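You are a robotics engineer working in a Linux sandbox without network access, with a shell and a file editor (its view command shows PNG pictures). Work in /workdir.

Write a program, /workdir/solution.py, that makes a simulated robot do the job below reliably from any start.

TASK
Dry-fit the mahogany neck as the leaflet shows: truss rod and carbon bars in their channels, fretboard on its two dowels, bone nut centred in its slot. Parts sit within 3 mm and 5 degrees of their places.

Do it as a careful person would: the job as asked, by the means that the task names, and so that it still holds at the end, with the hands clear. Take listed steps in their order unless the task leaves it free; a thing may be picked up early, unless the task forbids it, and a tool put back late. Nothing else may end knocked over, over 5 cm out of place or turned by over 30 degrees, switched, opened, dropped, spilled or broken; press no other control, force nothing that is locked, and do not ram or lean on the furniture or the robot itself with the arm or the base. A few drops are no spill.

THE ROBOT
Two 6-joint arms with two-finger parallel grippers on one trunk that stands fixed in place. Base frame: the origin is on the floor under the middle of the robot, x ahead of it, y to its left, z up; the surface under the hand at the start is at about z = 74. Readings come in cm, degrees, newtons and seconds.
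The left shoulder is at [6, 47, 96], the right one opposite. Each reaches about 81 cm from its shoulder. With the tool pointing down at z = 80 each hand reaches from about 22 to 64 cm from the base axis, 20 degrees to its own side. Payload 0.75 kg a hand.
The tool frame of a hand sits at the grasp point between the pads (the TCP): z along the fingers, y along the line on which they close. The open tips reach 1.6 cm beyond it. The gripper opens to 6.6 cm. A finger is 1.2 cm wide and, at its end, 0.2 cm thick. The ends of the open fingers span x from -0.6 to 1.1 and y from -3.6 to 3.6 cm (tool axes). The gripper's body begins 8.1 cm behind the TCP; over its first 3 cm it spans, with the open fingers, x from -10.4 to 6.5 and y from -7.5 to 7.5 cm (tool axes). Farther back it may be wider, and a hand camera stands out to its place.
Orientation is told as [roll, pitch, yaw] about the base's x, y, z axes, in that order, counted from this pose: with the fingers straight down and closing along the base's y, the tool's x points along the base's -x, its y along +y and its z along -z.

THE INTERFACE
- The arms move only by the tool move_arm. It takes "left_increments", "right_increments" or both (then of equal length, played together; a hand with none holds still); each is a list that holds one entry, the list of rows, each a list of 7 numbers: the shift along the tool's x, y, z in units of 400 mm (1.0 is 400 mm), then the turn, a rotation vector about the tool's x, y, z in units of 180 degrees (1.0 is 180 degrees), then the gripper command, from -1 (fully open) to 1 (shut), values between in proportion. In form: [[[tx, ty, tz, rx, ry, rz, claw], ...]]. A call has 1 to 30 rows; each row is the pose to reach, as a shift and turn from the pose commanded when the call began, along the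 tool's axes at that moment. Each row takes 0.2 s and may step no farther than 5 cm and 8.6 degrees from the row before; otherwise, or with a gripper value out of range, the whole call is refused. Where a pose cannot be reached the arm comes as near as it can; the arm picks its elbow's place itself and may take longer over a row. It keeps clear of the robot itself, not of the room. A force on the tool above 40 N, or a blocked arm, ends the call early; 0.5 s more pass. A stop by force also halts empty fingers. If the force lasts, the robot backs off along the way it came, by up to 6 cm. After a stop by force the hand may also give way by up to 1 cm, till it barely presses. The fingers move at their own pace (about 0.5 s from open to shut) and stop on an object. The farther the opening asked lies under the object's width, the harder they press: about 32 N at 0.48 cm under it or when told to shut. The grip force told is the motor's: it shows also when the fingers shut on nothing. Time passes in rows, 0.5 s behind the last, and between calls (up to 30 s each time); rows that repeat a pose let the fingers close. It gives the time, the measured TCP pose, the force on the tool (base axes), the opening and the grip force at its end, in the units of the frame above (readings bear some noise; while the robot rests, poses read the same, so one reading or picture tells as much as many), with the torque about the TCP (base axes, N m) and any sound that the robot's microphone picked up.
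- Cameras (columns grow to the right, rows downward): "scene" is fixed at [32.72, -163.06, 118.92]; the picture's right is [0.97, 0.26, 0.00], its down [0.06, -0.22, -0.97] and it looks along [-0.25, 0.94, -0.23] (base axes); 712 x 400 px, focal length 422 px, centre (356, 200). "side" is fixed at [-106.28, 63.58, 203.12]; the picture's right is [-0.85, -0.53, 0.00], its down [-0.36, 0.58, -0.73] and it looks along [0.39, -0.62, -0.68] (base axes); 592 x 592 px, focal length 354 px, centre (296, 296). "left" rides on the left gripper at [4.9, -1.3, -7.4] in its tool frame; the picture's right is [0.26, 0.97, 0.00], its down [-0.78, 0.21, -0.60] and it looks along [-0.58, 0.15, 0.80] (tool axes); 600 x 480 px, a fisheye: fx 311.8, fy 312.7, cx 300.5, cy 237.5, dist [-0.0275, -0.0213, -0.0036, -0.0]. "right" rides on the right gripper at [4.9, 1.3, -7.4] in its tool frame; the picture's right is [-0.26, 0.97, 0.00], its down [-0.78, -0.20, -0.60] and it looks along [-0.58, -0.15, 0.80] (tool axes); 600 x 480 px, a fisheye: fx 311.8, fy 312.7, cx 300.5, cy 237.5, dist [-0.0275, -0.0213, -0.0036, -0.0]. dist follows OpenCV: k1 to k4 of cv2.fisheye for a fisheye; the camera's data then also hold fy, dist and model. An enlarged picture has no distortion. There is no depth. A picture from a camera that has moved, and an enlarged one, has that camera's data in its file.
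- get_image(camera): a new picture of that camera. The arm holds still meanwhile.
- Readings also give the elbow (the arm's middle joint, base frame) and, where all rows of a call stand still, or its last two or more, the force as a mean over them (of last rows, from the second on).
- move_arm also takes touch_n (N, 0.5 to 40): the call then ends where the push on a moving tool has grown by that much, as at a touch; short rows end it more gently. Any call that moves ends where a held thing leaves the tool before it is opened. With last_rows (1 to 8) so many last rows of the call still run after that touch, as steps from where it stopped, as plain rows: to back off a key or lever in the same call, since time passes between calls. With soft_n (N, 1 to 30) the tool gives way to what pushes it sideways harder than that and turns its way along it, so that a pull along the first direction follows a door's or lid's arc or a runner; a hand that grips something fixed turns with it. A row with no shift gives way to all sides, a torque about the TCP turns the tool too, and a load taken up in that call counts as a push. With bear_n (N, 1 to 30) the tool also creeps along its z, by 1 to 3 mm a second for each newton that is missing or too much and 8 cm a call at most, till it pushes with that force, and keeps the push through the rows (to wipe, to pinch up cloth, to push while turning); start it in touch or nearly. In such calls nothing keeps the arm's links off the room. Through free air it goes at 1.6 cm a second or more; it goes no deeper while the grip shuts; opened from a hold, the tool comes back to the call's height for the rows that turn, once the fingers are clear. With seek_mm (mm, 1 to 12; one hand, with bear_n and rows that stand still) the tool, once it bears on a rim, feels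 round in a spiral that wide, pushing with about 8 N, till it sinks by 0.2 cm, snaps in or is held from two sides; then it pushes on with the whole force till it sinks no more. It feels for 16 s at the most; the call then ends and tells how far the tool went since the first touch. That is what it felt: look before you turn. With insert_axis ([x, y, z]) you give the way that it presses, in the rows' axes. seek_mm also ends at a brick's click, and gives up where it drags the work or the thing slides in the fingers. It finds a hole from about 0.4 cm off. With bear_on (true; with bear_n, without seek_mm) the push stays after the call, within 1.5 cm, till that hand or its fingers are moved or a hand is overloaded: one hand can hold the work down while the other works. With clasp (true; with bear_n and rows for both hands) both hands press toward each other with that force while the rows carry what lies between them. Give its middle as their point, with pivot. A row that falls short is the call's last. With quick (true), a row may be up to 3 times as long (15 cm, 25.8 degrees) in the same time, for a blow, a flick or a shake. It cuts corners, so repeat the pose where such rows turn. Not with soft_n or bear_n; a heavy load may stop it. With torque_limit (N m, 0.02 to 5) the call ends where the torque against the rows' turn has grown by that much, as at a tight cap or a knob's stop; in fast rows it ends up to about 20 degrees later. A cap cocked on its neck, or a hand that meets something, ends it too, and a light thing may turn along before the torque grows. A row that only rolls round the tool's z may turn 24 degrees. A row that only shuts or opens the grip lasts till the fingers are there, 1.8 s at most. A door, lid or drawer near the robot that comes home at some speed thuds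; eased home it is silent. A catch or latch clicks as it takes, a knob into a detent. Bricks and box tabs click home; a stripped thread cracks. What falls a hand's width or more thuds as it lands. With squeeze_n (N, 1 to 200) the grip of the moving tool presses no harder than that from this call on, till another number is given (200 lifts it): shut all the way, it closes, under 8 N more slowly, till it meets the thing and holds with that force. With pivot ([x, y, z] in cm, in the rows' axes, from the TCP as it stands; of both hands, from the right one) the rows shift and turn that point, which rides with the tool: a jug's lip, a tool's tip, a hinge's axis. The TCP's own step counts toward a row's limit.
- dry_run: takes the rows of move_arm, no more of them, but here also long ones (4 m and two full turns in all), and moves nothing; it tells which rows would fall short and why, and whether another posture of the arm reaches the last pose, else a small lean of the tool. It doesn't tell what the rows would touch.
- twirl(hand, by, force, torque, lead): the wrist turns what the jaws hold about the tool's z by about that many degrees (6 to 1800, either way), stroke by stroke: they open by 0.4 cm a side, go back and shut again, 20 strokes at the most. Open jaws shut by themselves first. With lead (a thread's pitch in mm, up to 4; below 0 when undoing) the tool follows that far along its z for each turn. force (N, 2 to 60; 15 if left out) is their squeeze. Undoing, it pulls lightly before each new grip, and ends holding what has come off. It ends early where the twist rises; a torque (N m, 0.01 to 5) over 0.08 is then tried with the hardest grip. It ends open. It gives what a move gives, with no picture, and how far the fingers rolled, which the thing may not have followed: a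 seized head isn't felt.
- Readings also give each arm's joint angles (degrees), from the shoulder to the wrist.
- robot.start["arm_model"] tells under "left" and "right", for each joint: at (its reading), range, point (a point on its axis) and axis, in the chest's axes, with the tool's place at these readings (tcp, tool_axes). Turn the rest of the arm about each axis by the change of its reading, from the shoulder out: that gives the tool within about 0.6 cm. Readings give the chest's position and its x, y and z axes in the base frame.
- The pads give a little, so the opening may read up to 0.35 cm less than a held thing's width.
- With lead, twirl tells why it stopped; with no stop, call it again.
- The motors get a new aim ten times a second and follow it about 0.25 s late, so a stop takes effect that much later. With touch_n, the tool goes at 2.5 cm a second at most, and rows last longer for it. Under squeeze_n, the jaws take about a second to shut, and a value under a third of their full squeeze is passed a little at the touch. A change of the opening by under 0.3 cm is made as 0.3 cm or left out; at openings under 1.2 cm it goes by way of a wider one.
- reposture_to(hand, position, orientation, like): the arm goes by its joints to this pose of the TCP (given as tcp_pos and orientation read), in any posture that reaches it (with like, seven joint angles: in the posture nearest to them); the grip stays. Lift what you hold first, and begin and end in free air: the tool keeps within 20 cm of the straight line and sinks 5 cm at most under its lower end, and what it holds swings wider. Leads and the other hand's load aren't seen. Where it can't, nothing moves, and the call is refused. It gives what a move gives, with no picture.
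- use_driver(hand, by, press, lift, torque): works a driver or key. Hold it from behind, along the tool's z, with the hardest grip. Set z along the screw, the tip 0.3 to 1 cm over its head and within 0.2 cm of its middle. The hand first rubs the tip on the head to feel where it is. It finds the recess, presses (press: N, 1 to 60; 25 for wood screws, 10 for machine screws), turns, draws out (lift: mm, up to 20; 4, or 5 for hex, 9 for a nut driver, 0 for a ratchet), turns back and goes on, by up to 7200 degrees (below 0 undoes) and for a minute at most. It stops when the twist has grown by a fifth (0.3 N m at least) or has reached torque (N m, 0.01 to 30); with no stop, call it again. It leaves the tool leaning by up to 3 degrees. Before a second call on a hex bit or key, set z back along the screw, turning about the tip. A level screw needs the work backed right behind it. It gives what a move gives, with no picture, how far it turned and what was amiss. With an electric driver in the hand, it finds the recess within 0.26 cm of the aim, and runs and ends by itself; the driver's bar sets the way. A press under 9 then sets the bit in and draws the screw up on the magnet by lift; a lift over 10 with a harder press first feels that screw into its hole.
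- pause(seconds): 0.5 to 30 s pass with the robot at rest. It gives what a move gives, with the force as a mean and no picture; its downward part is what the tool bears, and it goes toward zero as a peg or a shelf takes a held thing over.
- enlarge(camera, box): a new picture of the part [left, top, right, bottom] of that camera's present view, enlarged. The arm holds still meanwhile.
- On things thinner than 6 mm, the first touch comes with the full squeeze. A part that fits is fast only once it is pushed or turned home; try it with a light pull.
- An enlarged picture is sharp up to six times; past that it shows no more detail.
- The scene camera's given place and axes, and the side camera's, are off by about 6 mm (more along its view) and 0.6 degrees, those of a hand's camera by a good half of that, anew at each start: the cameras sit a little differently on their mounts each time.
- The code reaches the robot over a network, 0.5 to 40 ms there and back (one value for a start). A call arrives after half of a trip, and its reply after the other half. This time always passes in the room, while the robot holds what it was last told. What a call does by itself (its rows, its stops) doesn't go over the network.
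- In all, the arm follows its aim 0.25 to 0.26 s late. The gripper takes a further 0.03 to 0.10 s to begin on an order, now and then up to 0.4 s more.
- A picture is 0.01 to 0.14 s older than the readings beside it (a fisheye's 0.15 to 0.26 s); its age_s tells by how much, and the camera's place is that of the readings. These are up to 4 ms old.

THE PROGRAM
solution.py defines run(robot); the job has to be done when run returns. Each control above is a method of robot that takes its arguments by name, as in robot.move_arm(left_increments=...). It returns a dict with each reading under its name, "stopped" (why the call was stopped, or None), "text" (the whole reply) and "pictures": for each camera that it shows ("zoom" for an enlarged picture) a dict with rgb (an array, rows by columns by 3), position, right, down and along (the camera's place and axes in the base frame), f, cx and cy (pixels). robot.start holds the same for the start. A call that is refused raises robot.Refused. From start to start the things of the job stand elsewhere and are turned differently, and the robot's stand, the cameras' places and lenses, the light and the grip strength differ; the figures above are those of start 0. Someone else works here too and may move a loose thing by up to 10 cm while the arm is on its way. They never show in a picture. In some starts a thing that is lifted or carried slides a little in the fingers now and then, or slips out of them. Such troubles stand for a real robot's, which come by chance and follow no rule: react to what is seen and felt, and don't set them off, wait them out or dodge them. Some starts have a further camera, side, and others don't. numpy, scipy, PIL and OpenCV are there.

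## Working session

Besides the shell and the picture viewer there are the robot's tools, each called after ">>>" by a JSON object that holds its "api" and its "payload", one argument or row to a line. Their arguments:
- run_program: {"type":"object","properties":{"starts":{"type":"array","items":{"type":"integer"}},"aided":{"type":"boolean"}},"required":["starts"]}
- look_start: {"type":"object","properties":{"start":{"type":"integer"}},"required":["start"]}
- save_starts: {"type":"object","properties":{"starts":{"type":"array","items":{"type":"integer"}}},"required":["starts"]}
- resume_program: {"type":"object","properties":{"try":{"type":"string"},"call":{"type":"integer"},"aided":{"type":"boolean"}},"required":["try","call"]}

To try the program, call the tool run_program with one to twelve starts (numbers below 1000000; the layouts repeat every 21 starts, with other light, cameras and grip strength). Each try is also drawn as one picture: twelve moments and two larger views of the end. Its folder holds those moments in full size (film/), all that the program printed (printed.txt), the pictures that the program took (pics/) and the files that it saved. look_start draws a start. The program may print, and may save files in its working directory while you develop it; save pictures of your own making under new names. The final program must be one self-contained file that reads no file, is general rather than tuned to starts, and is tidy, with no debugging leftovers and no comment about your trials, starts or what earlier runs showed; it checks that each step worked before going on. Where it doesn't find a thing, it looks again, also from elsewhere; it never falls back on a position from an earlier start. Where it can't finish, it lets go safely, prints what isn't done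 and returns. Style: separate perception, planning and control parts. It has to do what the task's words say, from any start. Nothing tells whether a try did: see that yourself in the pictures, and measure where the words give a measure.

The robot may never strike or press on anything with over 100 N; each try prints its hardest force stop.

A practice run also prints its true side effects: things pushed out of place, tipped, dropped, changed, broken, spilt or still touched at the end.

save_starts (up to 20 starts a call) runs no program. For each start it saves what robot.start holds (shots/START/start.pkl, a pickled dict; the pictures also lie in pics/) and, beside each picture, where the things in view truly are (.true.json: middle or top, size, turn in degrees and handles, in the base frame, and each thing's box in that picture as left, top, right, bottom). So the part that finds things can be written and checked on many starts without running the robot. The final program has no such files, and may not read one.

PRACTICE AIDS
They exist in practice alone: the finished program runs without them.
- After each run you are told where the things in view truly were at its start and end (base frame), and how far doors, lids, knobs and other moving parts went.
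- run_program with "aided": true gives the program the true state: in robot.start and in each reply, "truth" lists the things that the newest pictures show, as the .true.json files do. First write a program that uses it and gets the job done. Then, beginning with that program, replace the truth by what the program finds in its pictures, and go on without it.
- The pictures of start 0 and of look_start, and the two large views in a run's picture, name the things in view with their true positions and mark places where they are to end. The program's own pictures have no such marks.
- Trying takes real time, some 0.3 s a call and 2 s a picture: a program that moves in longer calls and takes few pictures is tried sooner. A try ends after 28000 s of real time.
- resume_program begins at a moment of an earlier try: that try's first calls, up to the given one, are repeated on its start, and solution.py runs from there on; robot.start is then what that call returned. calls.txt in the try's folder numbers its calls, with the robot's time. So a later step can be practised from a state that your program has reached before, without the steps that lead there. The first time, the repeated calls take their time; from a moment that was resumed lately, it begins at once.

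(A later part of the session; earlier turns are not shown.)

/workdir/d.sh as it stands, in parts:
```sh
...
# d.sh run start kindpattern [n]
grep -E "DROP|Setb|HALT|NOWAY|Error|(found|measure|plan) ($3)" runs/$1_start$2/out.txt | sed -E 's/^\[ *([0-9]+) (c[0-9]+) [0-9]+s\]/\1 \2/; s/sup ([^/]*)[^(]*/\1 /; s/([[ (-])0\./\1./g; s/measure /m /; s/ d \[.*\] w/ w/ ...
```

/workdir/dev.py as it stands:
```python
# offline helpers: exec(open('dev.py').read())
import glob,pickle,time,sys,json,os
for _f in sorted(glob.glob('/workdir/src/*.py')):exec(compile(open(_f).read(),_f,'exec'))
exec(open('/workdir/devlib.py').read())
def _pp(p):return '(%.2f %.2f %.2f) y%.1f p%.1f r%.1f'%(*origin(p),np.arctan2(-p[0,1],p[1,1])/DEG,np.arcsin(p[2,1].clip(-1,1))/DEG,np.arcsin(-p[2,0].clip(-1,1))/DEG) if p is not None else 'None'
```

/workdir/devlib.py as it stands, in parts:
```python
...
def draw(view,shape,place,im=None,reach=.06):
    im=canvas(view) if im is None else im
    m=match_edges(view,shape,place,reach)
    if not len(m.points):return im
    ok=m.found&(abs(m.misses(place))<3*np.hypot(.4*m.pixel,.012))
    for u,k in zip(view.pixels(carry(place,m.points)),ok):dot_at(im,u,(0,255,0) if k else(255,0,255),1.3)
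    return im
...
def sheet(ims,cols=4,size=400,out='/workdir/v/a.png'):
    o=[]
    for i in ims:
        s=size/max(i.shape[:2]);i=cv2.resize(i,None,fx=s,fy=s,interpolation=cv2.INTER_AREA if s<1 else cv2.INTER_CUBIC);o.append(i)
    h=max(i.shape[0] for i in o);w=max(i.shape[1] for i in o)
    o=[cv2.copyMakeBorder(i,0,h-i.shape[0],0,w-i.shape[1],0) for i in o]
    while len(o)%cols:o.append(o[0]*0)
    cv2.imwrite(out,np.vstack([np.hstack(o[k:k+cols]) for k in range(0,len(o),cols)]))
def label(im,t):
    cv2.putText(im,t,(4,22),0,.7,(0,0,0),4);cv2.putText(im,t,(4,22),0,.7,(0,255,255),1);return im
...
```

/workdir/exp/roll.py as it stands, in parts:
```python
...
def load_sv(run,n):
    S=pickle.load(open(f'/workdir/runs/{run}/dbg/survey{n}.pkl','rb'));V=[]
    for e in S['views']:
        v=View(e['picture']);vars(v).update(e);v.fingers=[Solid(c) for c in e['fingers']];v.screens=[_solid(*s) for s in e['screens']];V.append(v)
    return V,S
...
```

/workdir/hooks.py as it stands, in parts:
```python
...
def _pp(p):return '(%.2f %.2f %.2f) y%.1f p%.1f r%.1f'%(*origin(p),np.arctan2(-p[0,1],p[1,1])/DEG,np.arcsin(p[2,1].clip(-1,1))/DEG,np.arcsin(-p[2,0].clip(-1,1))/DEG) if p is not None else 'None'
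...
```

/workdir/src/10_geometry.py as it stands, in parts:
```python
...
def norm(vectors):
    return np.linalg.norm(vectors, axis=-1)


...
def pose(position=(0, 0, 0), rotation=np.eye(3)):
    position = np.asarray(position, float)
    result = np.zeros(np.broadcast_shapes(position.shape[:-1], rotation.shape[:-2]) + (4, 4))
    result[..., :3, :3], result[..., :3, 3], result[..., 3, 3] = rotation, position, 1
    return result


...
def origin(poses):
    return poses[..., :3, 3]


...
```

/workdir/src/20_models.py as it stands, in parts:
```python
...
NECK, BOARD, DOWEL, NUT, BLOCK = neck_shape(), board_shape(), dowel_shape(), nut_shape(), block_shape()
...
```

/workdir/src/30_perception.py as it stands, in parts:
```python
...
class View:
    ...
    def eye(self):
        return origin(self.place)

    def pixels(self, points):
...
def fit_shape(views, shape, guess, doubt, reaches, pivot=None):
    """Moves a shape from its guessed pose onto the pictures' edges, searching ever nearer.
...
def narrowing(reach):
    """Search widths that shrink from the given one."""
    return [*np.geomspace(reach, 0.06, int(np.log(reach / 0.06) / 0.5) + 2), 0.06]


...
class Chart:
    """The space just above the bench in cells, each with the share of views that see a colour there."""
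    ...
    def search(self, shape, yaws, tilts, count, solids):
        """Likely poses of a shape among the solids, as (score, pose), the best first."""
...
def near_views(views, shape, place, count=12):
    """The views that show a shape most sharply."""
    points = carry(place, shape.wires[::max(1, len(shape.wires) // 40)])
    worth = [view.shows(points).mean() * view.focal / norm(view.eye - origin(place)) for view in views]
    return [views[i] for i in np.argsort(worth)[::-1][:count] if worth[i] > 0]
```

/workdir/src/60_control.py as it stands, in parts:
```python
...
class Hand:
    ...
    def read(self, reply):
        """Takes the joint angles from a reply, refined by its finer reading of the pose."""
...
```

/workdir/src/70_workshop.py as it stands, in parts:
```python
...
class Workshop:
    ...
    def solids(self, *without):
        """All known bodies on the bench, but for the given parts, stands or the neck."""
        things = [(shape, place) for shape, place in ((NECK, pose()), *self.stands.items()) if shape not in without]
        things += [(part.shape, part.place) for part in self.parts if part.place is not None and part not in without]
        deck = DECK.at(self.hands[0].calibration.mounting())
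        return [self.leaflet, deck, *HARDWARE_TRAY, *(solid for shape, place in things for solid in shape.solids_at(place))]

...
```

View /workdir/v/a.png

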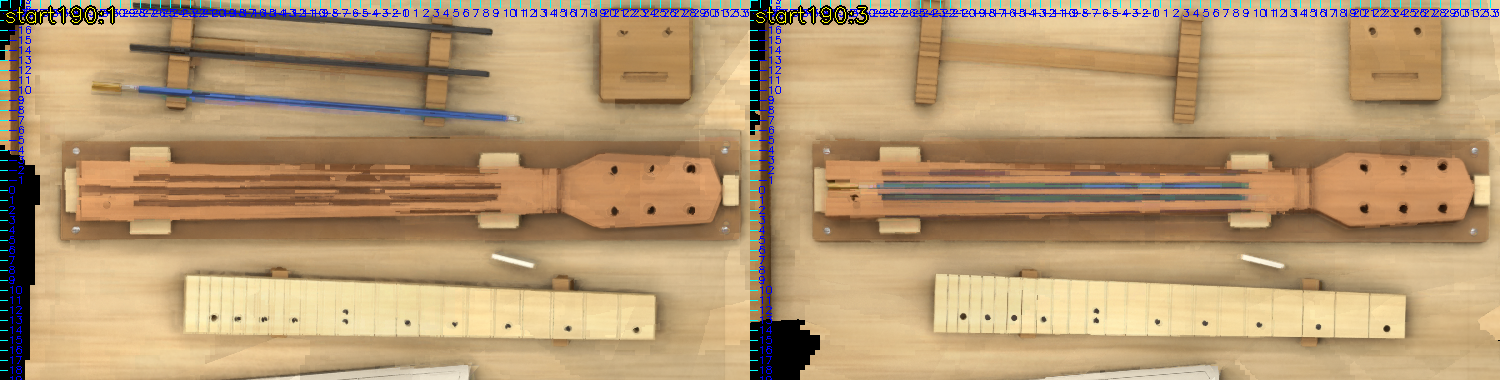

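```bash
cd /workdir && export OPENBLAS_NUM_THREADS=1 && grep -n "BENCH_\|^BENCH\|^DECK" src/20_models.py; cat exp/roll.py | head -20; cat > exp/dw.py <<'EOF'
exec(open('/workdir/exp/roll.py').read().split("if __name__")[0])
for a in sys.argv[2:]:
    run,n=a.split(':');V,S=load_sv(run,int(n))
    P=np.array(eval(sys.argv[1]))
    for v in V:v.screens=NECK.solids[:3]
    ch=Chart(V)
    c=((P-ch.LOW)/(.2,.2,.4)).astype(int)
    print(a,'cover',ch.cover[:5,c[0],c[1]].round(1),'black',ch.shares[:5,c[0]-1:c[0]+2,c[1]-1:c[1]+2,0].max(axis=(1,2)).round(2))
    F=ch.search(DOWEL,DOWEL_KIND.yaws,DOWEL_KIND.tilts,40,NECK.solids)
    print('   ',[(i,round(s,2)) for i,(s,p) in enumerate(F) if norm(origin(p)-P)<1.2][:4],[round(s,2) for s,p in F[:12]])
    near=near_views(V,DOWEL,pose(P))
    f=fit_shape(near,DOWEL,pose(P),DOWEL_KIND.doubt,narrowing(.4));print('   fit',len(near),f.quality,f.count,_pp(f.place))
ims=[]
for v in near[:8]:
    u=v.pixels(P);r=int(4*v.focal/norm(P-v.eye))
    ims.append(label(cv2.getRectSubPix(draw(v,DOWEL,f.place),(2*r,2*r),tuple(map(float,u))),str(v.eye.round().astype(int))))
sheet(ims,4,250)
EOF
python3 exp/dw.py '(-23.2,1.2,.9)' 044_start190:1 044_start190:2 044_start190:3 044_start190:4 043_start148:1 042_start127:1 044_start190:5
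```

```text
118:BENCH_X, BENCH_Y = (-23.5, 40.0), (-39.0, 36.0)
225:BENCH = box((-100, 100), (-100, 100), (-5, 0))
226:HARDWARE_TRAY = [box((-20, 16), (-70, BENCH_Y[0]), (0, 2)), box((-20, 16), (-70, -40.5), (0, 4.5))]
238:DECK = box((-30, 16.5), (-62, 62), (75, 84.5))
exec(open('/workdir/dev.py').read())
def load_sv(run,n):
    S=pickle.load(open(f'/workdir/runs/{run}/dbg/survey{n}.pkl','rb'));V=[]
    for e in S['views']:
        v=View(e['picture']);vars(v).update(e);v.fingers=[Solid(c) for c in e['fingers']];v.screens=[_solid(*s) for s in e['screens']];V.append(v)
    return V,S
if __name__=='__main__':
  g=pose((3.85,-7.17,3.45),turn(-14.7*DEG,Z)@turn(-1.6*DEG,X))
  sets=[load_sv('042_start110',n)[0] for n in(2,3)]
  for V in sets:
    for v in V:v.screens=[s.grown(-.13) for s in NECK.solids]
  sets=[near_views(V,BOARD,g) for V in sets]+[load_dbg('042_start110',311)[0]]
  for V in sets:
    for name,d,rolls in(('tight',spread(.3,1),(0,6,12,20)),('loose',spread(.3,(2,8,1)),(0,-12,12,24))):
        for r in rolls:
            t=time.time();f=fit_shape(V,BOARD,g@pose(rotation=turn(r*DEG,Y)),d,narrowing(.4));print(name,r,'q%.2f m%.0f'%(f.quality,f.merit),_pp(f.place),'%.1fs'%(time.time()-t))
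    print()
044_start190:1 cover [2.2 1.8 1.6 0.8 0.8] black [0.22 0.26 0.35 0.4  0.4 ]
    [(47, np.float64(0.28))] [np.float64(0.69), np.float64(0.58), np.float64(0.52), np.float64(0.51), np.float64(0.5), np.float64(0.49), np.float64(0.45), np.float64(0.44), np.float64(0.43), np.float64(0.42), np.float64(0.42), np.float64(0.42)]
   fit 12 0.5776699029126213 206 (-23.32 1.21 1.02) y0.3 p0.0 r0.3
044_start190:2 cover [1.5 0.7 0.4 0.  0. ] black [0.11 0.19 0.16 0.   0.  ]
    [] [np.float64(0.67), np.float64(0.67), np.float64(0.66), np.float64(0.66), np.float64(0.66), np.float64(0.66), np.float64(0.65), np.float64(0.65), np.float64(0.65), np.float64(0.64), np.float64(0.63), np.float64(0.63)]
   fit 12 0.41139240506329117 158 (-23.22 1.22 1.02) y-0.1 p-3.4 r0.9
044_start190:3 cover [1.4 1.3 0.8 0.  0. ] black [0.16 0.19 0.22 0.   0.  ]
    [(106, np.float64(0.1))] [np.float64(0.61), np.float64(0.56), np.float64(0.55), np.float64(0.52), np.float64(0.49), np.float64(0.48), np.float64(0.46), np.float64(0.45), np.float64(0.45), np.float64(0.43), np.float64(0.43), np.float64(0.43)]
   fit 12 0.3551912568306011 183 (-23.37 1.16 1.10) y-0.1 p0.2 r-0.3
044_start190:4 cover [2.  1.6 1.6 0.8 0.8] black [0.14 0.14 0.18 0.26 0.15]
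    [(101, np.float64(0.14))] [np.float64(0.71), np.float64(0.69), np.float64(0.56), np.float64(0.55), np.float64(0.54), np.float64(0.54), np.float64(0.54), np.float64(0.52), np.float64(0.52), np.float64(0.52), np.float64(0.51), np.float64(0.51)]
   fit 12 0.5511363636363636 176 (-23.34 1.18 1.09) y-0.1 p-0.0 r-0.0
043_start148:1 cover [1.  1.  0.8 0.8 0.8] black [0.21 0.33 0.37 0.42 0.4 ]
    [(17, np.float64(0.34)), (91, np.float64(0.13)), (126, np.float64(-0.03))] [np.float64(0.66), np.float64(0.5), np.float64(0.49), np.float64(0.49), np.float64(0.48), np.float64(0.48), np.float64(0.46), np.float64(0.46), np.float64(0.45), np.float64(0.44), np.float64(0.43), np.float64(0.42)]
   fit 12 0.634020618556701 194 (-23.30 1.21 0.92) y0.1 p0.5 r0.4
042_start127:1 cover [2.8 2.8 2.6 1.4 1.4] black [0.21 0.41 0.47 0.55 0.51]
    [(4, np.float64(0.43)), (93, np.float64(0.12))] [np.float64(0.67), np.float64(0.55), np.float64(0.47), np.float64(0.43), np.float64(0.43), np.float64(0.42), np.float64(0.42), np.float64(0.39), np.float64(0.39), np.float64(0.38), np.float64(0.38), np.float64(0.37)]
   fit 12 0.6568627450980392 204 (-23.32 1.21 1.04) y0.6 p0.3 r0.5
044_start190:5 cover [2.7 2.7 1.9 1.5 1.3] black [0.15 0.11 0.08 0.12 0.3 ]
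    [(105, np.float64(0.13))] [np.float64(0.62), np.float64(0.61), np.float64(0.59), np.float64(0.59), np.float64(0.58), np.float64(0.56), np.float64(0.55), np.float64(0.54), np.float64(0.52), np.float64(0.52), np.float64(0.52), np.float64(0.51)]
   fit 10 0.5083333333333333 120 (-23.36 1.12 0.99) y-0.2 p0.4 r2.1
```

View /workdir/v/a.png

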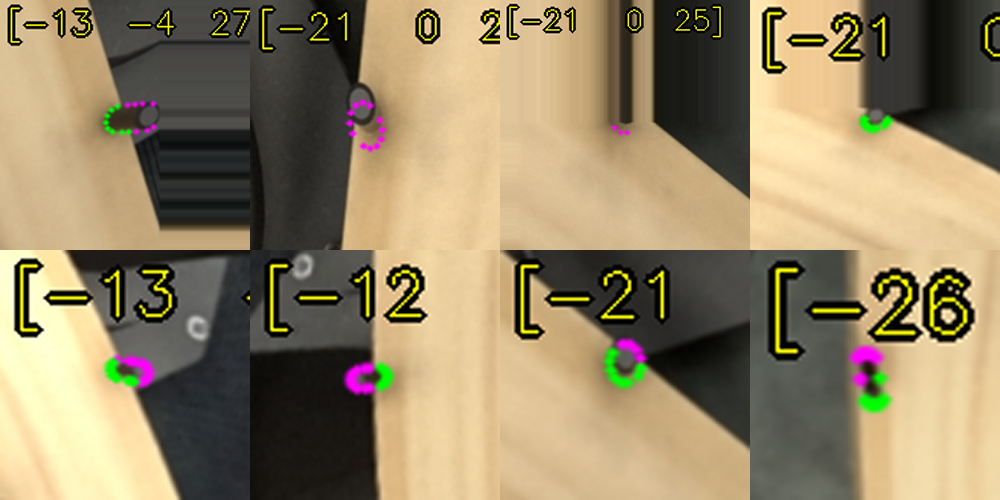

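```bash
cd /workdir && export OPENBLAS_NUM_THREADS=1 && grep -vE ' look |^ *land' runs/044_start197/out.txt | cut -c1-190 | awk '/truss|Setb|OFFS|sank|HALT/' | head -60
```

```text
[ 25 c108 281s]   cand truss rod 2.01 q0.95/812 (-11.67 -4.54 1.85) y1.0 p0.1 r0.1
[ 26 c108 281s] found truss rod (-11.67 -4.54 1.85) y1.0 p0.1 r0.1
[ 46 c136 449s] plan truss rod right cost 0.3 tip [0 0 -0.02] z [0 0 -1] y [1 0 0] q [37 35 97 -2 49 122] [24 45 74 -2 61 110] to (0.00 -10.38 2.65) y-0.0
[ 50 c152 469s] measure truss rod sup 1.00/719 x 1.00/2 (-11.70 -4.51 1.86) y0.9 p0.0 r0.2 d [-0.02 0.03 0.01][-0.1 0.1 0] w 3.39 T[-11.7 -4.6 1.8] y1 t0
[ 55 c174 497s] measure truss rod sup 0.98/373 x 0.83/23 (-0.56 -13.78 5.44) y0.0 p-1.9 r1.1 d [0 -0.03 0.11][0.4 0.3 -0.2] w 0.53 T[-0.6 -13.9 5.4] y0 t2
[ 59 c189 515s] measure truss rod sup 0.97/382 x 0.83/24 (-0.17 -13.65 4.57) y-0.1 p-2.3 r-0.7 d [0 0.02 0][0 -0.1 0] w 0.53 T[-0.2 -13.8 4.6] y0 t3
[ 64 c211 543s] measure truss rod sup 0.98/334 x 0.77/22 (-0.12 -13.63 3.74) y-0.3 p-2.1 r0.5 d [-0.02 -0.01 -0.01][0.4 1.4 -0.1] w 0.53 T[-0.1 -13.8 3.7] y0 t2
[ 65 c211 543s] OFFSETS [-0.02 -0.29 0.31] [-0.21 -0.26 1.77]
[ 69 c224 564s] measure truss rod sup 0.99/253 x 0.93/15 (0.02 -13.21 3.28) y0.0 p-1.6 r0.5 d [0.02 0.02 0][0.7 -0.1 0.4] w 0.53 T[0 -13.4 3.3] y0 t2
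[ 70 c224 564s] OFFSETS [0 0.15 0.02] [0.02 0.16 1.15]
[ 74 c239 579s] measure truss rod sup 1.00/324 x 1.00/15 (-0.01 -13.32 2.64) y-0.1 p0.1 r-0.0 d [-0.01 -2.94 -0.01][0.1 0 -0.1] w 1.62 T[0 -13.4 2.6] y0 t0
[ 75 c239 579s] OFFSETS [0.01 -2.94 0.03] [-0.03 -2.94 -0.04]
[ 80 c276 616s] measure truss rod sup 0.96/124 x 1.00/11 (0.02 -13.15 2.62) y0.1 p0.1 r-0.1 d [0.02 -2.77 -0.03][0.1 -0.1 0.1] w 1.99 T[0 -13.2 2.6] y0 t0
[ 81 c276 616s] OFFSETS [-0.02 -2.76 0.03] [0.06 -2.76 -0.07]
[ 86 c315 660s] measure truss rod sup 0.84/221 x 0.83/12 (-0.03 -13.03 2.69) y-0.2 p-0.1 r-0.0 d [-0.03 -2.65 0.04][-0.1 0 -0.2] w 1.99 T[0 -13 2.6] y0 t0
[ 87 c315 660s] OFFSETS [0.03 -2.66 0] [-0.08 -2.66 0.08]
[ 92 c365 735s] measure truss rod sup 0.92/282 x 0.80/20 (-0.00 -13.08 2.70) y0.0 p-0.1 r-0.1 d [0 -2.7 0.05][-0.1 -0.1 0] w 1.99 T[0.1 -13 2.6] y0 t0
[ 93 c365 735s] OFFSETS [-0.01 -2.71 -0.01] [0.01 -2.71 0.1]
[ 98 c415 804s] measure truss rod sup 0.98/260 x 0.94/18 (0.04 -13.10 2.61) y-0.0 p-0.0 r-0.1 d [0.04 -2.72 -0.04][0 -0.1 0] w 1.99 T[0.1 -13 2.6] y0 t0
[ 99 c415 804s] OFFSETS [0.05 -2.72 -0.04] [0.04 -2.72 -0.03]
Setback: the truss rod is not seated.
[118 c511 921s]   cand truss rod 1.56 q1.00/355 (0.01 -13.08 2.77) y0.0 p-0.1 r0.1
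[119 c511 921s] found truss rod (0.01 -13.08 2.77) y0.0 p-0.1 r0.1
[150 c572 1014s] measure truss rod sup 0.99/281 x 1.00/16 (0.08 -13.04 2.61) y0.1 p0.0 r0.0 d [0.08 -2.66 -0.04][0 0 0.1] w 6.58 T[0.1 -13 2.6] y0 t0
[151 c572 1014s] OFFSETS [0.04 -2.66 -0.03] [0.11 -2.66 -0.05]
[156 c610 1052s] measure truss rod sup 0.83/221 x 0.73/15 (-0.01 -12.94 2.72) y-0.0 p-0.2 r-0.1 d [-0.01 -2.56 0.07][-0.2 -0.1 0] w 1.99 T[0 -12.9 2.6] y0 t0
[157 c610 1052s] OFFSETS [0 -2.57 0] [-0.02 -2.57 0.14]
[162 c659 1112s] measure truss rod sup 0.99/277 x 1.00/20 (0.04 -12.94 2.62) y0.0 p0.0 r-0.0 d [0.04 -2.56 -0.03][0 0 0] w 1.99 T[0.1 -12.9 2.6] y0 t0
[163 c659 1112s] OFFSETS [0.04 -2.56 -0.02] [0.04 -2.56 -0.05]
[168 c705 1170s] measure truss rod sup 0.86/226 x 0.93/15 (-0.04 -12.70 2.65) y-0.1 p0.1 r-0.2 d [-0.04 -2.32 0][0.1 -0.2 -0.1] w 1.99 T[0.1 -12.7 2.6] y0 t0
[169 c705 1170s] OFFSETS [-0.02 -2.32 0.04] [-0.05 -2.32 -0.03]
[174 c750 1226s] measure truss rod sup 0.86/235 x 0.87/15 (-0.01 -12.56 2.69) y-0.1 p-0.1 r-0.0 d [-0.01 -2.18 0.04][-0.1 0 -0.1] w 1.99 T[0.1 -12.6 2.6] y0 t0
[175 c750 1226s] OFFSETS [0.02 -2.19 0] [-0.03 -2.19 0.07]
Setback: the truss rod is not seated.
[194 c847 1327s]   cand truss rod 1.52 q0.99/371 (0.02 -12.62 2.77) y0.0 p-0.1 r0.1
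[195 c847 1327s] found truss rod (0.02 -12.62 2.77) y0.0 p-0.1 r0.1
[218 c891 1414s] measure truss rod sup 1.00/283 x 1.00/16 (0.07 -12.57 2.61) y0.1 p0.1 r-0.1 d [0.07 -2.19 -0.04][0.1 -0.1 0.1] w 6.58 T[0.1 -12.6 2.6] y0 t0
[219 c891 1414s] OFFSETS [0.04 -2.19 -0.02] [0.11 -2.19 -0.06]
[224 c929 1455s] measure truss rod sup 0.79/234 x 0.78/18 (-0.01 -12.33 2.73) y-0.1 p-0.2 r-0.1 d [-0.01 -1.95 0.08][-0.2 -0.1 -0.1] w 1.99 T[0.1 -12.3 2.6] y0 t0
[225 c929 1455s] OFFSETS [0.03 -1.95 -0.01] [-0.04 -1.95 0.15]
[230 c975 1515s] measure truss rod sup 0.99/270 x 1.00/20 (0.04 -12.33 2.62) y-0.0 p0.0 r-0.0 d [0.04 -1.95 -0.03][0 0 0] w 1.99 T[0.1 -12.3 2.6] y0 t0
[231 c975 1515s] OFFSETS [0.04 -1.95 -0.02] [0.03 -1.95 -0.04]
[236 c1015 1568s] measure truss rod sup 0.91/235 x 1.00/17 (0.04 -12.04 2.61) y0.1 p0.2 r-0.1 d [0.04 -1.66 -0.04][0.2 -0.1 0.1] w 1.99 T[0.1 -12.1 2.6] y0 t0
[237 c1015 1568s] OFFSETS [-0.01 -1.66 0.03] [0.09 -1.66 -0.11]
[242 c1054 1618s] measure truss rod sup 0.82/239 x 0.87/15 (0.00 -11.92 2.70) y-0.1 p-0.2 r-0.2 d [0 -1.54 0.05][-0.2 -0.2 -0.1] w 1.99 T[0.1 -11.9 2.6] y0 t0
[243 c1054 1618s] OFFSETS [0.03 -1.55 -0.02] [-0.02 -1.55 0.11]
Setback: the truss rod is not seated.
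[262 c1150 1741s]   cand truss rod 1.52 q1.00/326 (0.01 -11.98 2.74) y0.0 p0.0 r-0.1
[263 c1150 1741s] found truss rod (0.01 -11.98 2.74) y0.0 p0.0 r-0.1
[290 c1194 1874s] measure truss rod sup 1.00/288 x 1.00/16 (0.07 -11.92 2.61) y0.1 p0.0 r-0.1 d [0.07 -1.54 -0.04][0 -0.1 0.1] w 6.55 T[0.1 -11.9 2.6] y0 t0
[291 c1194 1874s] OFFSETS [0.05 -1.54 -0.02] [0.09 -1.54 -0.05]
[296 c1227 1918s] measure truss rod sup 0.95/248 x 0.87/15 (-0.03 -11.88 2.73) y-0.1 p-0.2 r-0.1 d [-0.03 -1.5 0.08][-0.2 -0.1 -0.1] w 1.99 T[0.1 -11.9 2.6] y0 t0
[297 c1227 1918s] OFFSETS [0 -1.51 0] [-0.04 -1.51 0.14]
[302 c1274 1982s] measure truss rod sup 0.94/281 x 0.82/17 (-0.02 -11.87 2.68) y0.0 p-0.0 r-0.1 d [-0.02 -1.49 0.03][0 -0.1 0] w 1.99 T[0.1 -11.8 2.6] y0 t0
[303 c1274 1982s] OFFSETS [-0.02 -1.49 0.01] [-0.01 -1.49 0.03]
[308 c1319 2040s] measure truss rod sup 0.99/274 x 1.00/20 (0.04 -11.87 2.62) y0.0 p0.0 r-0.2 d [0.04 -1.49 -0.03][0 -0.2 0] w 1.99 T[0.1 -11.8 2.6] y0 t0
[309 c1319 2040s] OFFSETS [0.03 -1.49 -0.01] [0.05 -1.49 -0.04]
[314 c1358 2094s] measure truss rod sup 0.86/249 x 0.87/15 (-0.02 -11.72 2.71) y-0.0 p-0.2 r-0.2 d [-0.02 -1.34 0.06][-0.2 -0.2 0] w 1.99 T[0.1 -11.7 2.6] y0 t0
[315 c1358 2094s] OFFSETS [-0.02 -1.34 -0.02] [-0.02 -1.34 0.13]
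Setback: the truss rod is not seated.
```

```bash
cd /workdir && export OPENBLAS_NUM_THREADS=1 && grep -vE ' look |^ *land' runs/044_start194/out.txt | cut -c1-190 | awk '/truss|Setb|OFFS|sank|HALT|gripped/' | grep -v cand | head -50
```

```text
[ 26 c108 303s] found truss rod (-8.12 -6.23 1.88) y-2.7 p0.0 r0.1
[ 46 c137 468s] plan truss rod right cost 0.4 tip [0 0 -0.02] z [0 0 -1] y [1 0 0] q [29 45 77 0 60 118] [22 56 53 0 72 108] to (0.00 -10.38 2.65) y-0.0
[ 50 c153 489s] measure truss rod sup 0.99/831 x 0.75/4 (-8.11 -6.13 1.90) y-2.6 p0.0 r0.2 d [0 0.1 0.02][0 0.1 0.1] w 3.41 T[-8.1 -6.2 1.8] y-3 t0
[ 51 c167 503s] gripped 0.53 33N
[ 51 c169 506s] DROP truss rod 2 0.6 tip [-0.3 -10.61 5.64]
Setback: the held thing left the tool (injected).
[ 71 c268 691s] found truss rod (-6.08 -6.51 0.51) y-0.9 p-0.3 r0.7
[ 91 c298 830s] plan truss rod right cost 1.4 tip [-0.03 -0.66 0.04] z [0.07 0.17 -0.98] y [1 0 0.07] q [24 44 82 10 49 105] [18 49 67 10 59 99] to (0.00 -10.38 2.65) y-0.0
[ 95 c313 848s] measure truss rod sup 0.49/800 x 0.67/3 (-6.13 -6.27 0.49) y-0.9 p0.1 r0.5 d [-0.05 0.24 -0.02][0.4 -0.2 0] w 1.61 T[-6 -6.5 0.4] y-1 t90
Setback: the truss rod is not where it should be.
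[115 c408 964s] found truss rod (-6.06 -6.48 0.45) y-0.9 p-0.2 r0.8
[135 c438 1032s] plan truss rod right cost 1.9 tip [-0.03 -1.66 0.04] z [0.07 0.17 -0.98] y [1 0 0.07] q [23 44 83 11 48 103] [17 49 68 10 58 98] to (0.00 -10.38 2.65) y-0.0
[139 c453 1049s] measure truss rod sup 0.48/823 x 0.33/3 (-6.11 -6.29 0.52) y-0.9 p-0.0 r0.8 d [-0.05 0.19 0.07][0.2 0 0] w 1.61 T[-6 -6.5 0.4] y-1 t90
Setback: the truss rod is not where it should be.
[159 c551 1159s] found truss rod (-6.06 -6.43 0.45) y-0.9 p-0.2 r0.7
[179 c580 1227s] plan truss rod right cost 2.0 tip [-0.06 0 -0.02] z [0.14 0 -0.99] y [0.99 0 0.14] q [30 45 79 -5 51 120] [23 49 66 -3 58 111] to (0.00 -10.38 2.65) y-0.0
[183 c595 1243s] measure truss rod sup 0.50/763 x 0.50/4 (-6.13 -6.31 0.54) y-0.9 p-0.2 r0.7 d [-0.07 0.12 0.09][0 0 0] w 1.63 T[-6 -6.5 0.4] y-1 t90
[184 c602 1250s] gripped 0.00 23N
Setback: the right hand has lost its part.
[204 c699 1360s] found truss rod (-5.80 -6.50 0.49) y-0.1 p-0.2 r0.3
[224 c729 1429s] plan truss rod NONE
Setback: the truss rod is out of reach.
[244 c822 1534s] found truss rod (-5.77 -6.47 0.49) y-0.1 p-0.3 r0.5
[264 c851 1618s] plan truss rod NONE
Setback: the truss rod is out of reach.
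[284 c946 1747s] found truss rod (-5.77 -6.46 0.43) y-0.1 p-0.1 r0.7
[304 c976 1861s] plan truss rod NONE
Setback: the truss rod is out of reach.
Not fitted: truss rod, carbon bar, dowel, fretboard, nut.
```

```bash
cd /workdir && for s in 217 238; do echo == $s; grep -vE ' look |^ *land [0-9/ -]*$' runs/044_start$s/out.txt | sed -E 's/^ *land[0-9/ -]*//' | cut -c1-190 | awk '/plan dowel/{f=1} f' | awk '/fretb|Setb|HALT|gripped/' | grep -v cand | head -42; done
```

```text
== 217
[363 c1368 2307s] gripped 0.46 27N
[385 c1449 2427s] gripped 0.46 27N
[404 c1516 2518s] measure fretboard sup 0.98/359 x 1.00/209 (10.36 -14.53 1.84) y-2.5 p0.3 r-0.2 d [-0.01 0.28 0.32][-0.1 -3 0.6] w 2.98 T[10.4 -14.5 1.7] y-3 t0
[407 c1534 2540s] measure fretboard sup 0.99/439 x 0.99/256 (9.26 -14.31 1.73) y-7.0 p0.1 r1.1 d [0.2 0.1 -0.1][-0.1 1.3 0.8] w 6.57 T[9.2 -14.3 1.7] y-7 t0
[408 c1534 2541s] plan fretboard NONE
[409 c1534 2541s] plan fretboard NONE
Setback: the fretboard is out of reach.
[427 c1627 2655s] found fretboard (9.23 -14.33 1.63) y-7.1 p-0.0 r1.8
[433 c1637 2684s] plan fretboard NONE
[434 c1637 2684s] plan fretboard NONE
Setback: the fretboard is out of reach.
[452 c1731 2805s] found fretboard (9.23 -14.32 1.69) y-7.2 p-0.1 r1.0
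[458 c1740 2832s] plan fretboard NONE
[459 c1740 2832s] plan fretboard NONE
Setback: the fretboard is out of reach.
[477 c1834 2944s] found fretboard (9.26 -14.34 1.64) y-7.1 p-0.0 r3.9
[483 c1844 2969s] plan fretboard NONE
[484 c1844 2969s] plan fretboard NONE
Setback: the fretboard is out of reach.
[502 c1939 3061s] found fretboard (9.24 -14.34 1.64) y-7.2 p0.0 r2.4
[508 c1948 3082s] plan fretboard NONE
[509 c1948 3082s] plan fretboard NONE
Setback: the fretboard is out of reach.
Not fitted: fretboard, nut.
== 238
[163 c571 1098s] gripped 0.47 24N
[191 c682 1273s] gripped 0.47 24N
[210 c758 1367s] measure fretboard sup 0.97/334 x 1.00/189 (10.05 -14.41 1.74) y-2.4 p0.2 r0.3 d [-0.27 0.35 0.1][0.1 -1.3 0.8] w 3.00 T[10.1 -14.4 1.7] y-3 t0
[213 c774 1382s] measure fretboard sup 0.99/457 x 0.99/281 (8.94 -14.17 1.73) y-7.0 p-0.0 r1.4 d [0.09 0.14 -0.01][-0.1 1.1 0.3] w 6.55 T[8.8 -14.2 1.7] y-7 t0
[214 c774 1384s] plan fretboard NONE
[215 c774 1384s] plan fretboard NONE
Setback: the fretboard is out of reach.
[233 c870 1494s] found fretboard (8.89 -14.19 1.64) y-6.9 p0.0 r2.6
[239 c879 1519s] plan fretboard NONE
[240 c879 1519s] plan fretboard NONE
Setback: the fretboard is out of reach.
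[258 c972 1628s] found fretboard (8.86 -14.20 1.66) y-6.9 p0.0 r2.3
[264 c982 1660s] plan fretboard NONE
[265 c982 1660s] plan fretboard NONE
Setback: the fretboard is out of reach.
[283 c1075 1802s] found fretboard (8.86 -14.20 1.65) y-6.9 p-0.0 r1.0
[289 c1084 1842s] plan fretboard right cost 11.7 tip [0 -21.6 -0.86] z [0.22 0 -0.97] y [0.97 0 0.22] q [-3 68 33 -3 69 97] [6 32 102 -15 38 139] to (0.00 -11.26 3.50) y-29.9
[291 c1089 1849s] measure fretboard sup 0.98/842 x 0.98/621 (8.90 -14.21 1.65) y-7.2 p0.1 r1.0 d [0.03 -0.01 0][0.1 0 -0.2] w 6.55 T[8.8 -14.2 1.7] y-7 t0
[292 c1117 1883s] gripped 5.58 24N
[293 c1121 1895s] HALT right row 10 (right hand): the held thing left the tool; the commanded pose is now the mea [0.6, 0.7, 1.8] [] tip [-10.42 -29.18 8.57]
Setback: the right arm stopped: stopped in row 10 (right hand): the held thing left the tool; the commanded pose is now the measured one.
[311 c1219 2013s] found fretboard (0.80 -11.32 3.42) y-29.7 p0.0 r0.5
[317 c1228 2038s] plan fretboard right cost 2.0 tip [0 0.44 0.05] z [0 0.5 -0.87] y [1 0 0] q [12 53 63 29 49 118] [13 66 37 29 74 98] to (0.00 -8.54 3.40) y-0.0
[321 c1244 2057s] measure fretboard sup 0.96/2061 x 0.95/1144 (0.78 -11.29 3.44) y-29.8 p0.0 r0.2 d [-0.02 0.03 0.03][-0.1 -0.2 0] w 6.05 T[0.8 -11.3 3.4] y-30 t0
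[322 c1253 2066s] gripped 4.97 24N
[326 c1269 2091s] measure fretboard sup 0.90/1541 x 0.86/880 (-0.13 -8.64 5.21) y0.6 p-2.0 r-0.1 d [-0.05 -0.08 -0.03][-0.1 -0.2 0.6] w 4.97 T[-0.1 -8.7 5.2] y1 t2
[330 c1289 2118s] measure fretboard sup 0.90/1539 x 0.85/884 (-0.31 -8.28 4.60) y-0.5 p-0.4 r-0.2 d [0.01 0.04 0.03][0.8 -0.1 0] w 4.97 T[-0.3 -8.4 4.6] y0 t0
[335 c1313 2168s] measure fretboard sup 0.87/1603 x 0.82/959 (-0.08 -8.36 3.42) y0.0 p-0.0 r0.5 d [0.05 -0.03 0][1.2 0.3 -0.1] w 4.95 T[-0.1 -8.4 3.4] y0 t0
[340 c1327 2181s] measure fretboard sup 0.90/1898 x 0.86/1085 (-0.11 -8.47 3.45) y-0.0 p-0.0 r0.5 d [-0.11 0.07 0.05][0 0.5 0] w 6.05 T[-0.1 -8.4 3.4] y0 t0
[347 c1347 2203s] gripped 0.40 24N
Setback: the nut is gripped too low.
[383 c1509 2388s] gripped 0.40 24N
```

```bash
cd /workdir && export OPENBLAS_NUM_THREADS=1 && grep -vE ' look |^ *land [0-9/ -]*$' runs/044_start217/out.txt | sed -E 's/^ *land[0-9/ -]*//' | cut -c1-190 | awk '/truss|Setb|HALT|gripped/' | grep -v cand | head -32; cat exp/l7b.py | head -30; cat exp/l7c.py; ls runs/044_start217/dbg/state* runs/044_start238/dbg/state*
```

```text
[ 28 c112 311s] found truss rod (-8.54 -6.63 1.88) y3.6 p0.0 r-0.1
[ 48 c141 474s] plan truss rod right cost 1.2 tip [-0.04 0.47 0.15] z [0.07 0.34 -0.94] y [1 0 0.07] q [21 47 76 22 52 96] [15 61 44 18 68 100] to (0.00 -10.38 2.65) y-0.0
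[ 52 c157 494s] measure truss rod sup 1.00/847 x 0.75/4 (-8.55 -6.58 1.91) y3.5 p0.0 r-0.0 d [-0.01 0.05 0.04][0 0.1 0] w 3.40 T[-8.5 -6.6 1.8] y3 t0
[ 53 c169 506s] gripped 0.53 27N
[ 57 c183 525s] measure truss rod sup 0.71/298 x 0.64/14 (0.02 -10.90 5.11) y-0.1 p-3.1 r-3.6 d [0.13 -0.07 0.05][-0.4 -0.3 0] w 0.53 T[-0.1 -10.9 5.1] y0 t3
[ 61 c200 545s] measure truss rod sup 0.70/297 x 0.64/14 (-0.09 -10.63 4.48) y-0.1 p-2.2 r-5.6 d [0.04 0.03 0.01][0 0.1 0] w 0.53 T[-0.3 -10.6 4.4] y0 t5
[ 66 c215 569s] measure truss rod sup 0.76/340 x 0.94/16 (-0.03 -10.68 3.59) y-0.5 p-0.5 r-6.1 d [-0.02 0.03 -0.05][1.6 -0.3 -0.2] w 0.53 T[-0.2 -10.7 3.6] y0 t6
[ 71 c233 590s] measure truss rod sup 0.96/293 x 0.80/10 (-0.23 -10.79 4.71) y-0.4 p-2.4 r-1.2 d [-0.07 -0.01 0.16][0.3 3.5 -0.1] w 0.53 T[-0.3 -10.8 4.5] y0 t6
[ 76 c257 629s] measure truss rod sup 0.73/330 x 0.80/20 (0.38 -10.58 3.58) y0.7 p-0.1 r-1.9 d [0.07 -0.02 -0.18][2 -0.1 0.8] w 0.53 T[0.2 -10.6 3.5] y1 t5
[ 81 c275 655s] measure truss rod sup 0.94/327 x 0.84/19 (-0.14 -10.68 4.50) y-0.9 p-2.0 r-3.9 d [-0.06 0.11 0][0.5 1.2 -0.5] w 0.53 T[-0.3 -10.8 4.4] y-1 t10
[ 86 c293 691s] measure truss rod sup 0.71/321 x 0.83/18 (0.45 -10.64 3.57) y0.7 p-0.2 r-4.5 d [0.07 -0.09 -0.07][1.8 0.4 0.8] w 0.54 T[0.3 -10.6 3.5] y1 t10
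[ 91 c309 715s] measure truss rod sup 0.99/273 x 0.93/15 (-0.23 -10.70 4.61) y-1.0 p-1.6 r-5.1 d [-0.12 0.07 0.04][0.6 0.8 -0.7] w 0.53 T[-0.3 -10.8 4.5] y-1 t13
[ 96 c326 740s] measure truss rod sup 0.84/316 x 0.45/20 (0.05 -10.60 3.73) y0.1 p-1.0 r-5.2 d [0 0.12 0.03][1.1 0.1 0.2] w 0.53 T[0 -10.8 3.6] y0 t12
[101 c339 766s] measure truss rod sup 0.79/262 x 0.41/17 (0.01 -10.53 3.41) y-0.1 p-0.9 r-7.7 d [-0.07 -0.12 0.2][0.1 -2.3 -0.1] w 0.53 T[0 -10.6 3.1] y0 t10
[106 c354 792s] measure truss rod sup 0.98/243 x 1.00/15 (0.02 -10.57 2.61) y0.0 p0.0 r0.0 d [0.02 -0.19 -0.04][0 0 0] w 1.63 T[0 -10.6 2.6] y0 t0
[112 c389 846s] measure truss rod sup 0.95/153 x 0.81/16 (0.04 -10.48 2.59) y-0.0 p0.0 r-0.0 d [0.04 -0.1 -0.06][0 0 0] w 1.99 T[0 -10.5 2.6] y0 t0
[119 c412 872s] gripped 0.39 28N
[162 c582 1138s] HALT right row 8 (right hand): the held thing left the tool; the commanded pose is now the meas [4.1, 0.6, 0.5] [] tip [-1.26 -10.32 5.24]
Setback: the right arm stopped: stopped in row 8 (right hand): the held thing left the tool; the commanded pose is now the measured one.
[226 c837 1453s] gripped 0.39 27N
Setback: the right arm would be stretched too far.
[295 c1117 1882s] gripped 0.39 28N
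[363 c1368 2307s] gripped 0.46 27N
[385 c1449 2427s] gripped 0.46 27N
Setback: the fretboard is out of reach.
Setback: the fretboard is out of reach.
Setback: the fretboard is out of reach.
Setback: the fretboard is out of reach.
Setback: the fretboard is out of reach.
exec(open('/workdir/dev.py').read())
def load_state(run,c=None):
    f=sorted(glob.glob(f'/workdir/runs/{run}/dbg/state_*.pkl'),key=lambda f:int(f.split('_')[-1][:-4]));f=f[0] if c is None else [x for x in f if int(x.split('_')[-1][:-4])<=c][-1]
    S=pickle.load(open(f,'rb'))
    class R:start=pickle.load(open(f'/workdir/runs/{run}/dbg/start.pkl','rb'))
    w=Fitter(R)
    for h,d in zip(w.hands,S['hands']):vars(h.calibration).update(d.pop('cal'));vars(h).update(d)
    for p,(a,b) in zip(w.parts,S['parts']):p.place,p.goal=a,b
    w.leaflet=Solid(S['leaflet']);w.stands={s:p for s,p in zip((BLOCK,ROD_REST,BOARD_REST),S['stands']) if p is not None}
    return w
if __name__=='__main__':
 for run in ('043_start154','043_start175','042_start112','042_start133'):
    w=load_state(run,850);b=w.parts[5];h=w.hands[0];rest=w.stands[BOARD_REST];P=pose(origin(b.place)*(1,1,0)+1.7*Z,levelled(b.place))
    print(run,'board',_pp(b.place),'rest',_pp(rest),'shoulder',point(h.calibration.mounting(),h.linkage.shoulder).round(1))
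    sw=Swing(rest,point(h.calibration.mounting(),h.linkage.shoulder));S=w.solids(b,BOARD_REST)
    for d in (4,5,5.5,6,6.5):
        Q=sw(P,d);Sr=S+BOARD_REST.solids_at(sw(rest,d));o=[]
        for roll in(13,15,17,19,21):
            G=pinches(BOARD,(0,180),.3,signed(10,15,20,25,30),-np.arange(0,15,1.),(roll,-roll),lever=12)
            T=Q@G['tool'];q=h.calibration.joints(T);ok=np.isfinite(strain(q))
            r=np.array([finger_room(t,wd,Sr) for t,wd in zip(T[ok],G['width'][ok])]);good=r>.03
            off=point(G['tool'][ok][good],TIP)[:,1]
            o+=['r%d %d/%d %s'%(roll,good.sum(),ok.sum(),'off %.0f..%.0f'%(off.max(),off.min()) if good.any() else 'room %.2f'%r.max(initial=-9))]
        print('  d',d,_pp(Q)[:26],'clear %.1f'%clearance(carry(sw(rest,d),BOARD_REST.wires),NECK.solids),*o,sep=' | ')
exec(open('/workdir/exp/l7b.py').read().split("if __name__")[0])
for run in ('043_start154','043_start175','042_start133'):
    w=load_state(run,850);b=w.parts[5];h=w.hands[0];rest=w.stands[BOARD_REST];P=pose(origin(b.place)*(1,1,0)+1.7*Z,levelled(b.place))
    S=w.solids(b,BOARD_REST);rakes=0;pulled=0
    for k in range(4):
        sw,d,pl=plan_swing(w.hands,h,rest,P,S,rakes,pulled)
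        print(run,_pp(P),'d %.1f pull %.1f drift %.2f'%(d,pl,sw.drift))
        if d<.5:break
        P=sw(P,d);rest=sw(rest,pl);rakes+=not pl;pulled+=pl
    Sg=[s.grown(.2) for s in S+BOARD_REST.solids_at(rest)]
    t=plan_transfer(w.hands,BOARD_BY_ITS_HEEL,P,heaving_poses(P)[-1],Sg,0);print('heel',point(P,(0,-23.5,0)),t.cost)
    if t.hand:
        g=t.grasp['tool'];print(point(g,TIP),g[:3,2],'room',finger_room(P@g,t.grasp['width'],S))
        for Q in [P]+heaving_poses(P):print(_pp(Q),(h.calibration.joints(Q@g)/DEG).round())
        Q=heaving_poses(P)[-1];w.stands[BOARD_REST]=rest;b.place=Q;t=w.plan(b,Q,BOARD_KIND.goals[0]);print('then',t.cost)
runs/044_start217/dbg/state_1087.pkl
runs/044_start217/dbg/state_1343.pkl
runs/044_start217/dbg/state_141.pkl
runs/044_start217/dbg/state_1424.pkl
runs/044_start217/dbg/state_1499.pkl
runs/044_start217/dbg/state_1516.pkl
runs/044_start217/dbg/state_1534.pkl
runs/044_start217/dbg/state_1637.pkl
runs/044_start217/dbg/state_1740.pkl
runs/044_start217/dbg/state_1844.pkl
runs/044_start217/dbg/state_1948.pkl
runs/044_start217/dbg/state_389.pkl
runs/044_start217/dbg/state_710.pkl
runs/044_start217/dbg/state_813.pkl
runs/044_start238/dbg/state_1084.pkl
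runs/044_start238/dbg/state_1228.pkl
runs/044_start238/dbg/state_1327.pkl
runs/044_start238/dbg/state_143.pkl
runs/044_start238/dbg/state_1485.pkl
runs/044_start238/dbg/state_252.pkl
runs/044_start238/dbg/state_361.pkl
runs/044_start238/dbg/state_550.pkl
runs/044_start238/dbg/state_657.pkl
runs/044_start238/dbg/state_742.pkl
runs/044_start238/dbg/state_758.pkl
runs/044_start238/dbg/state_774.pkl
runs/044_start238/dbg/state_879.pkl
runs/044_start238/dbg/state_982.pkl
```

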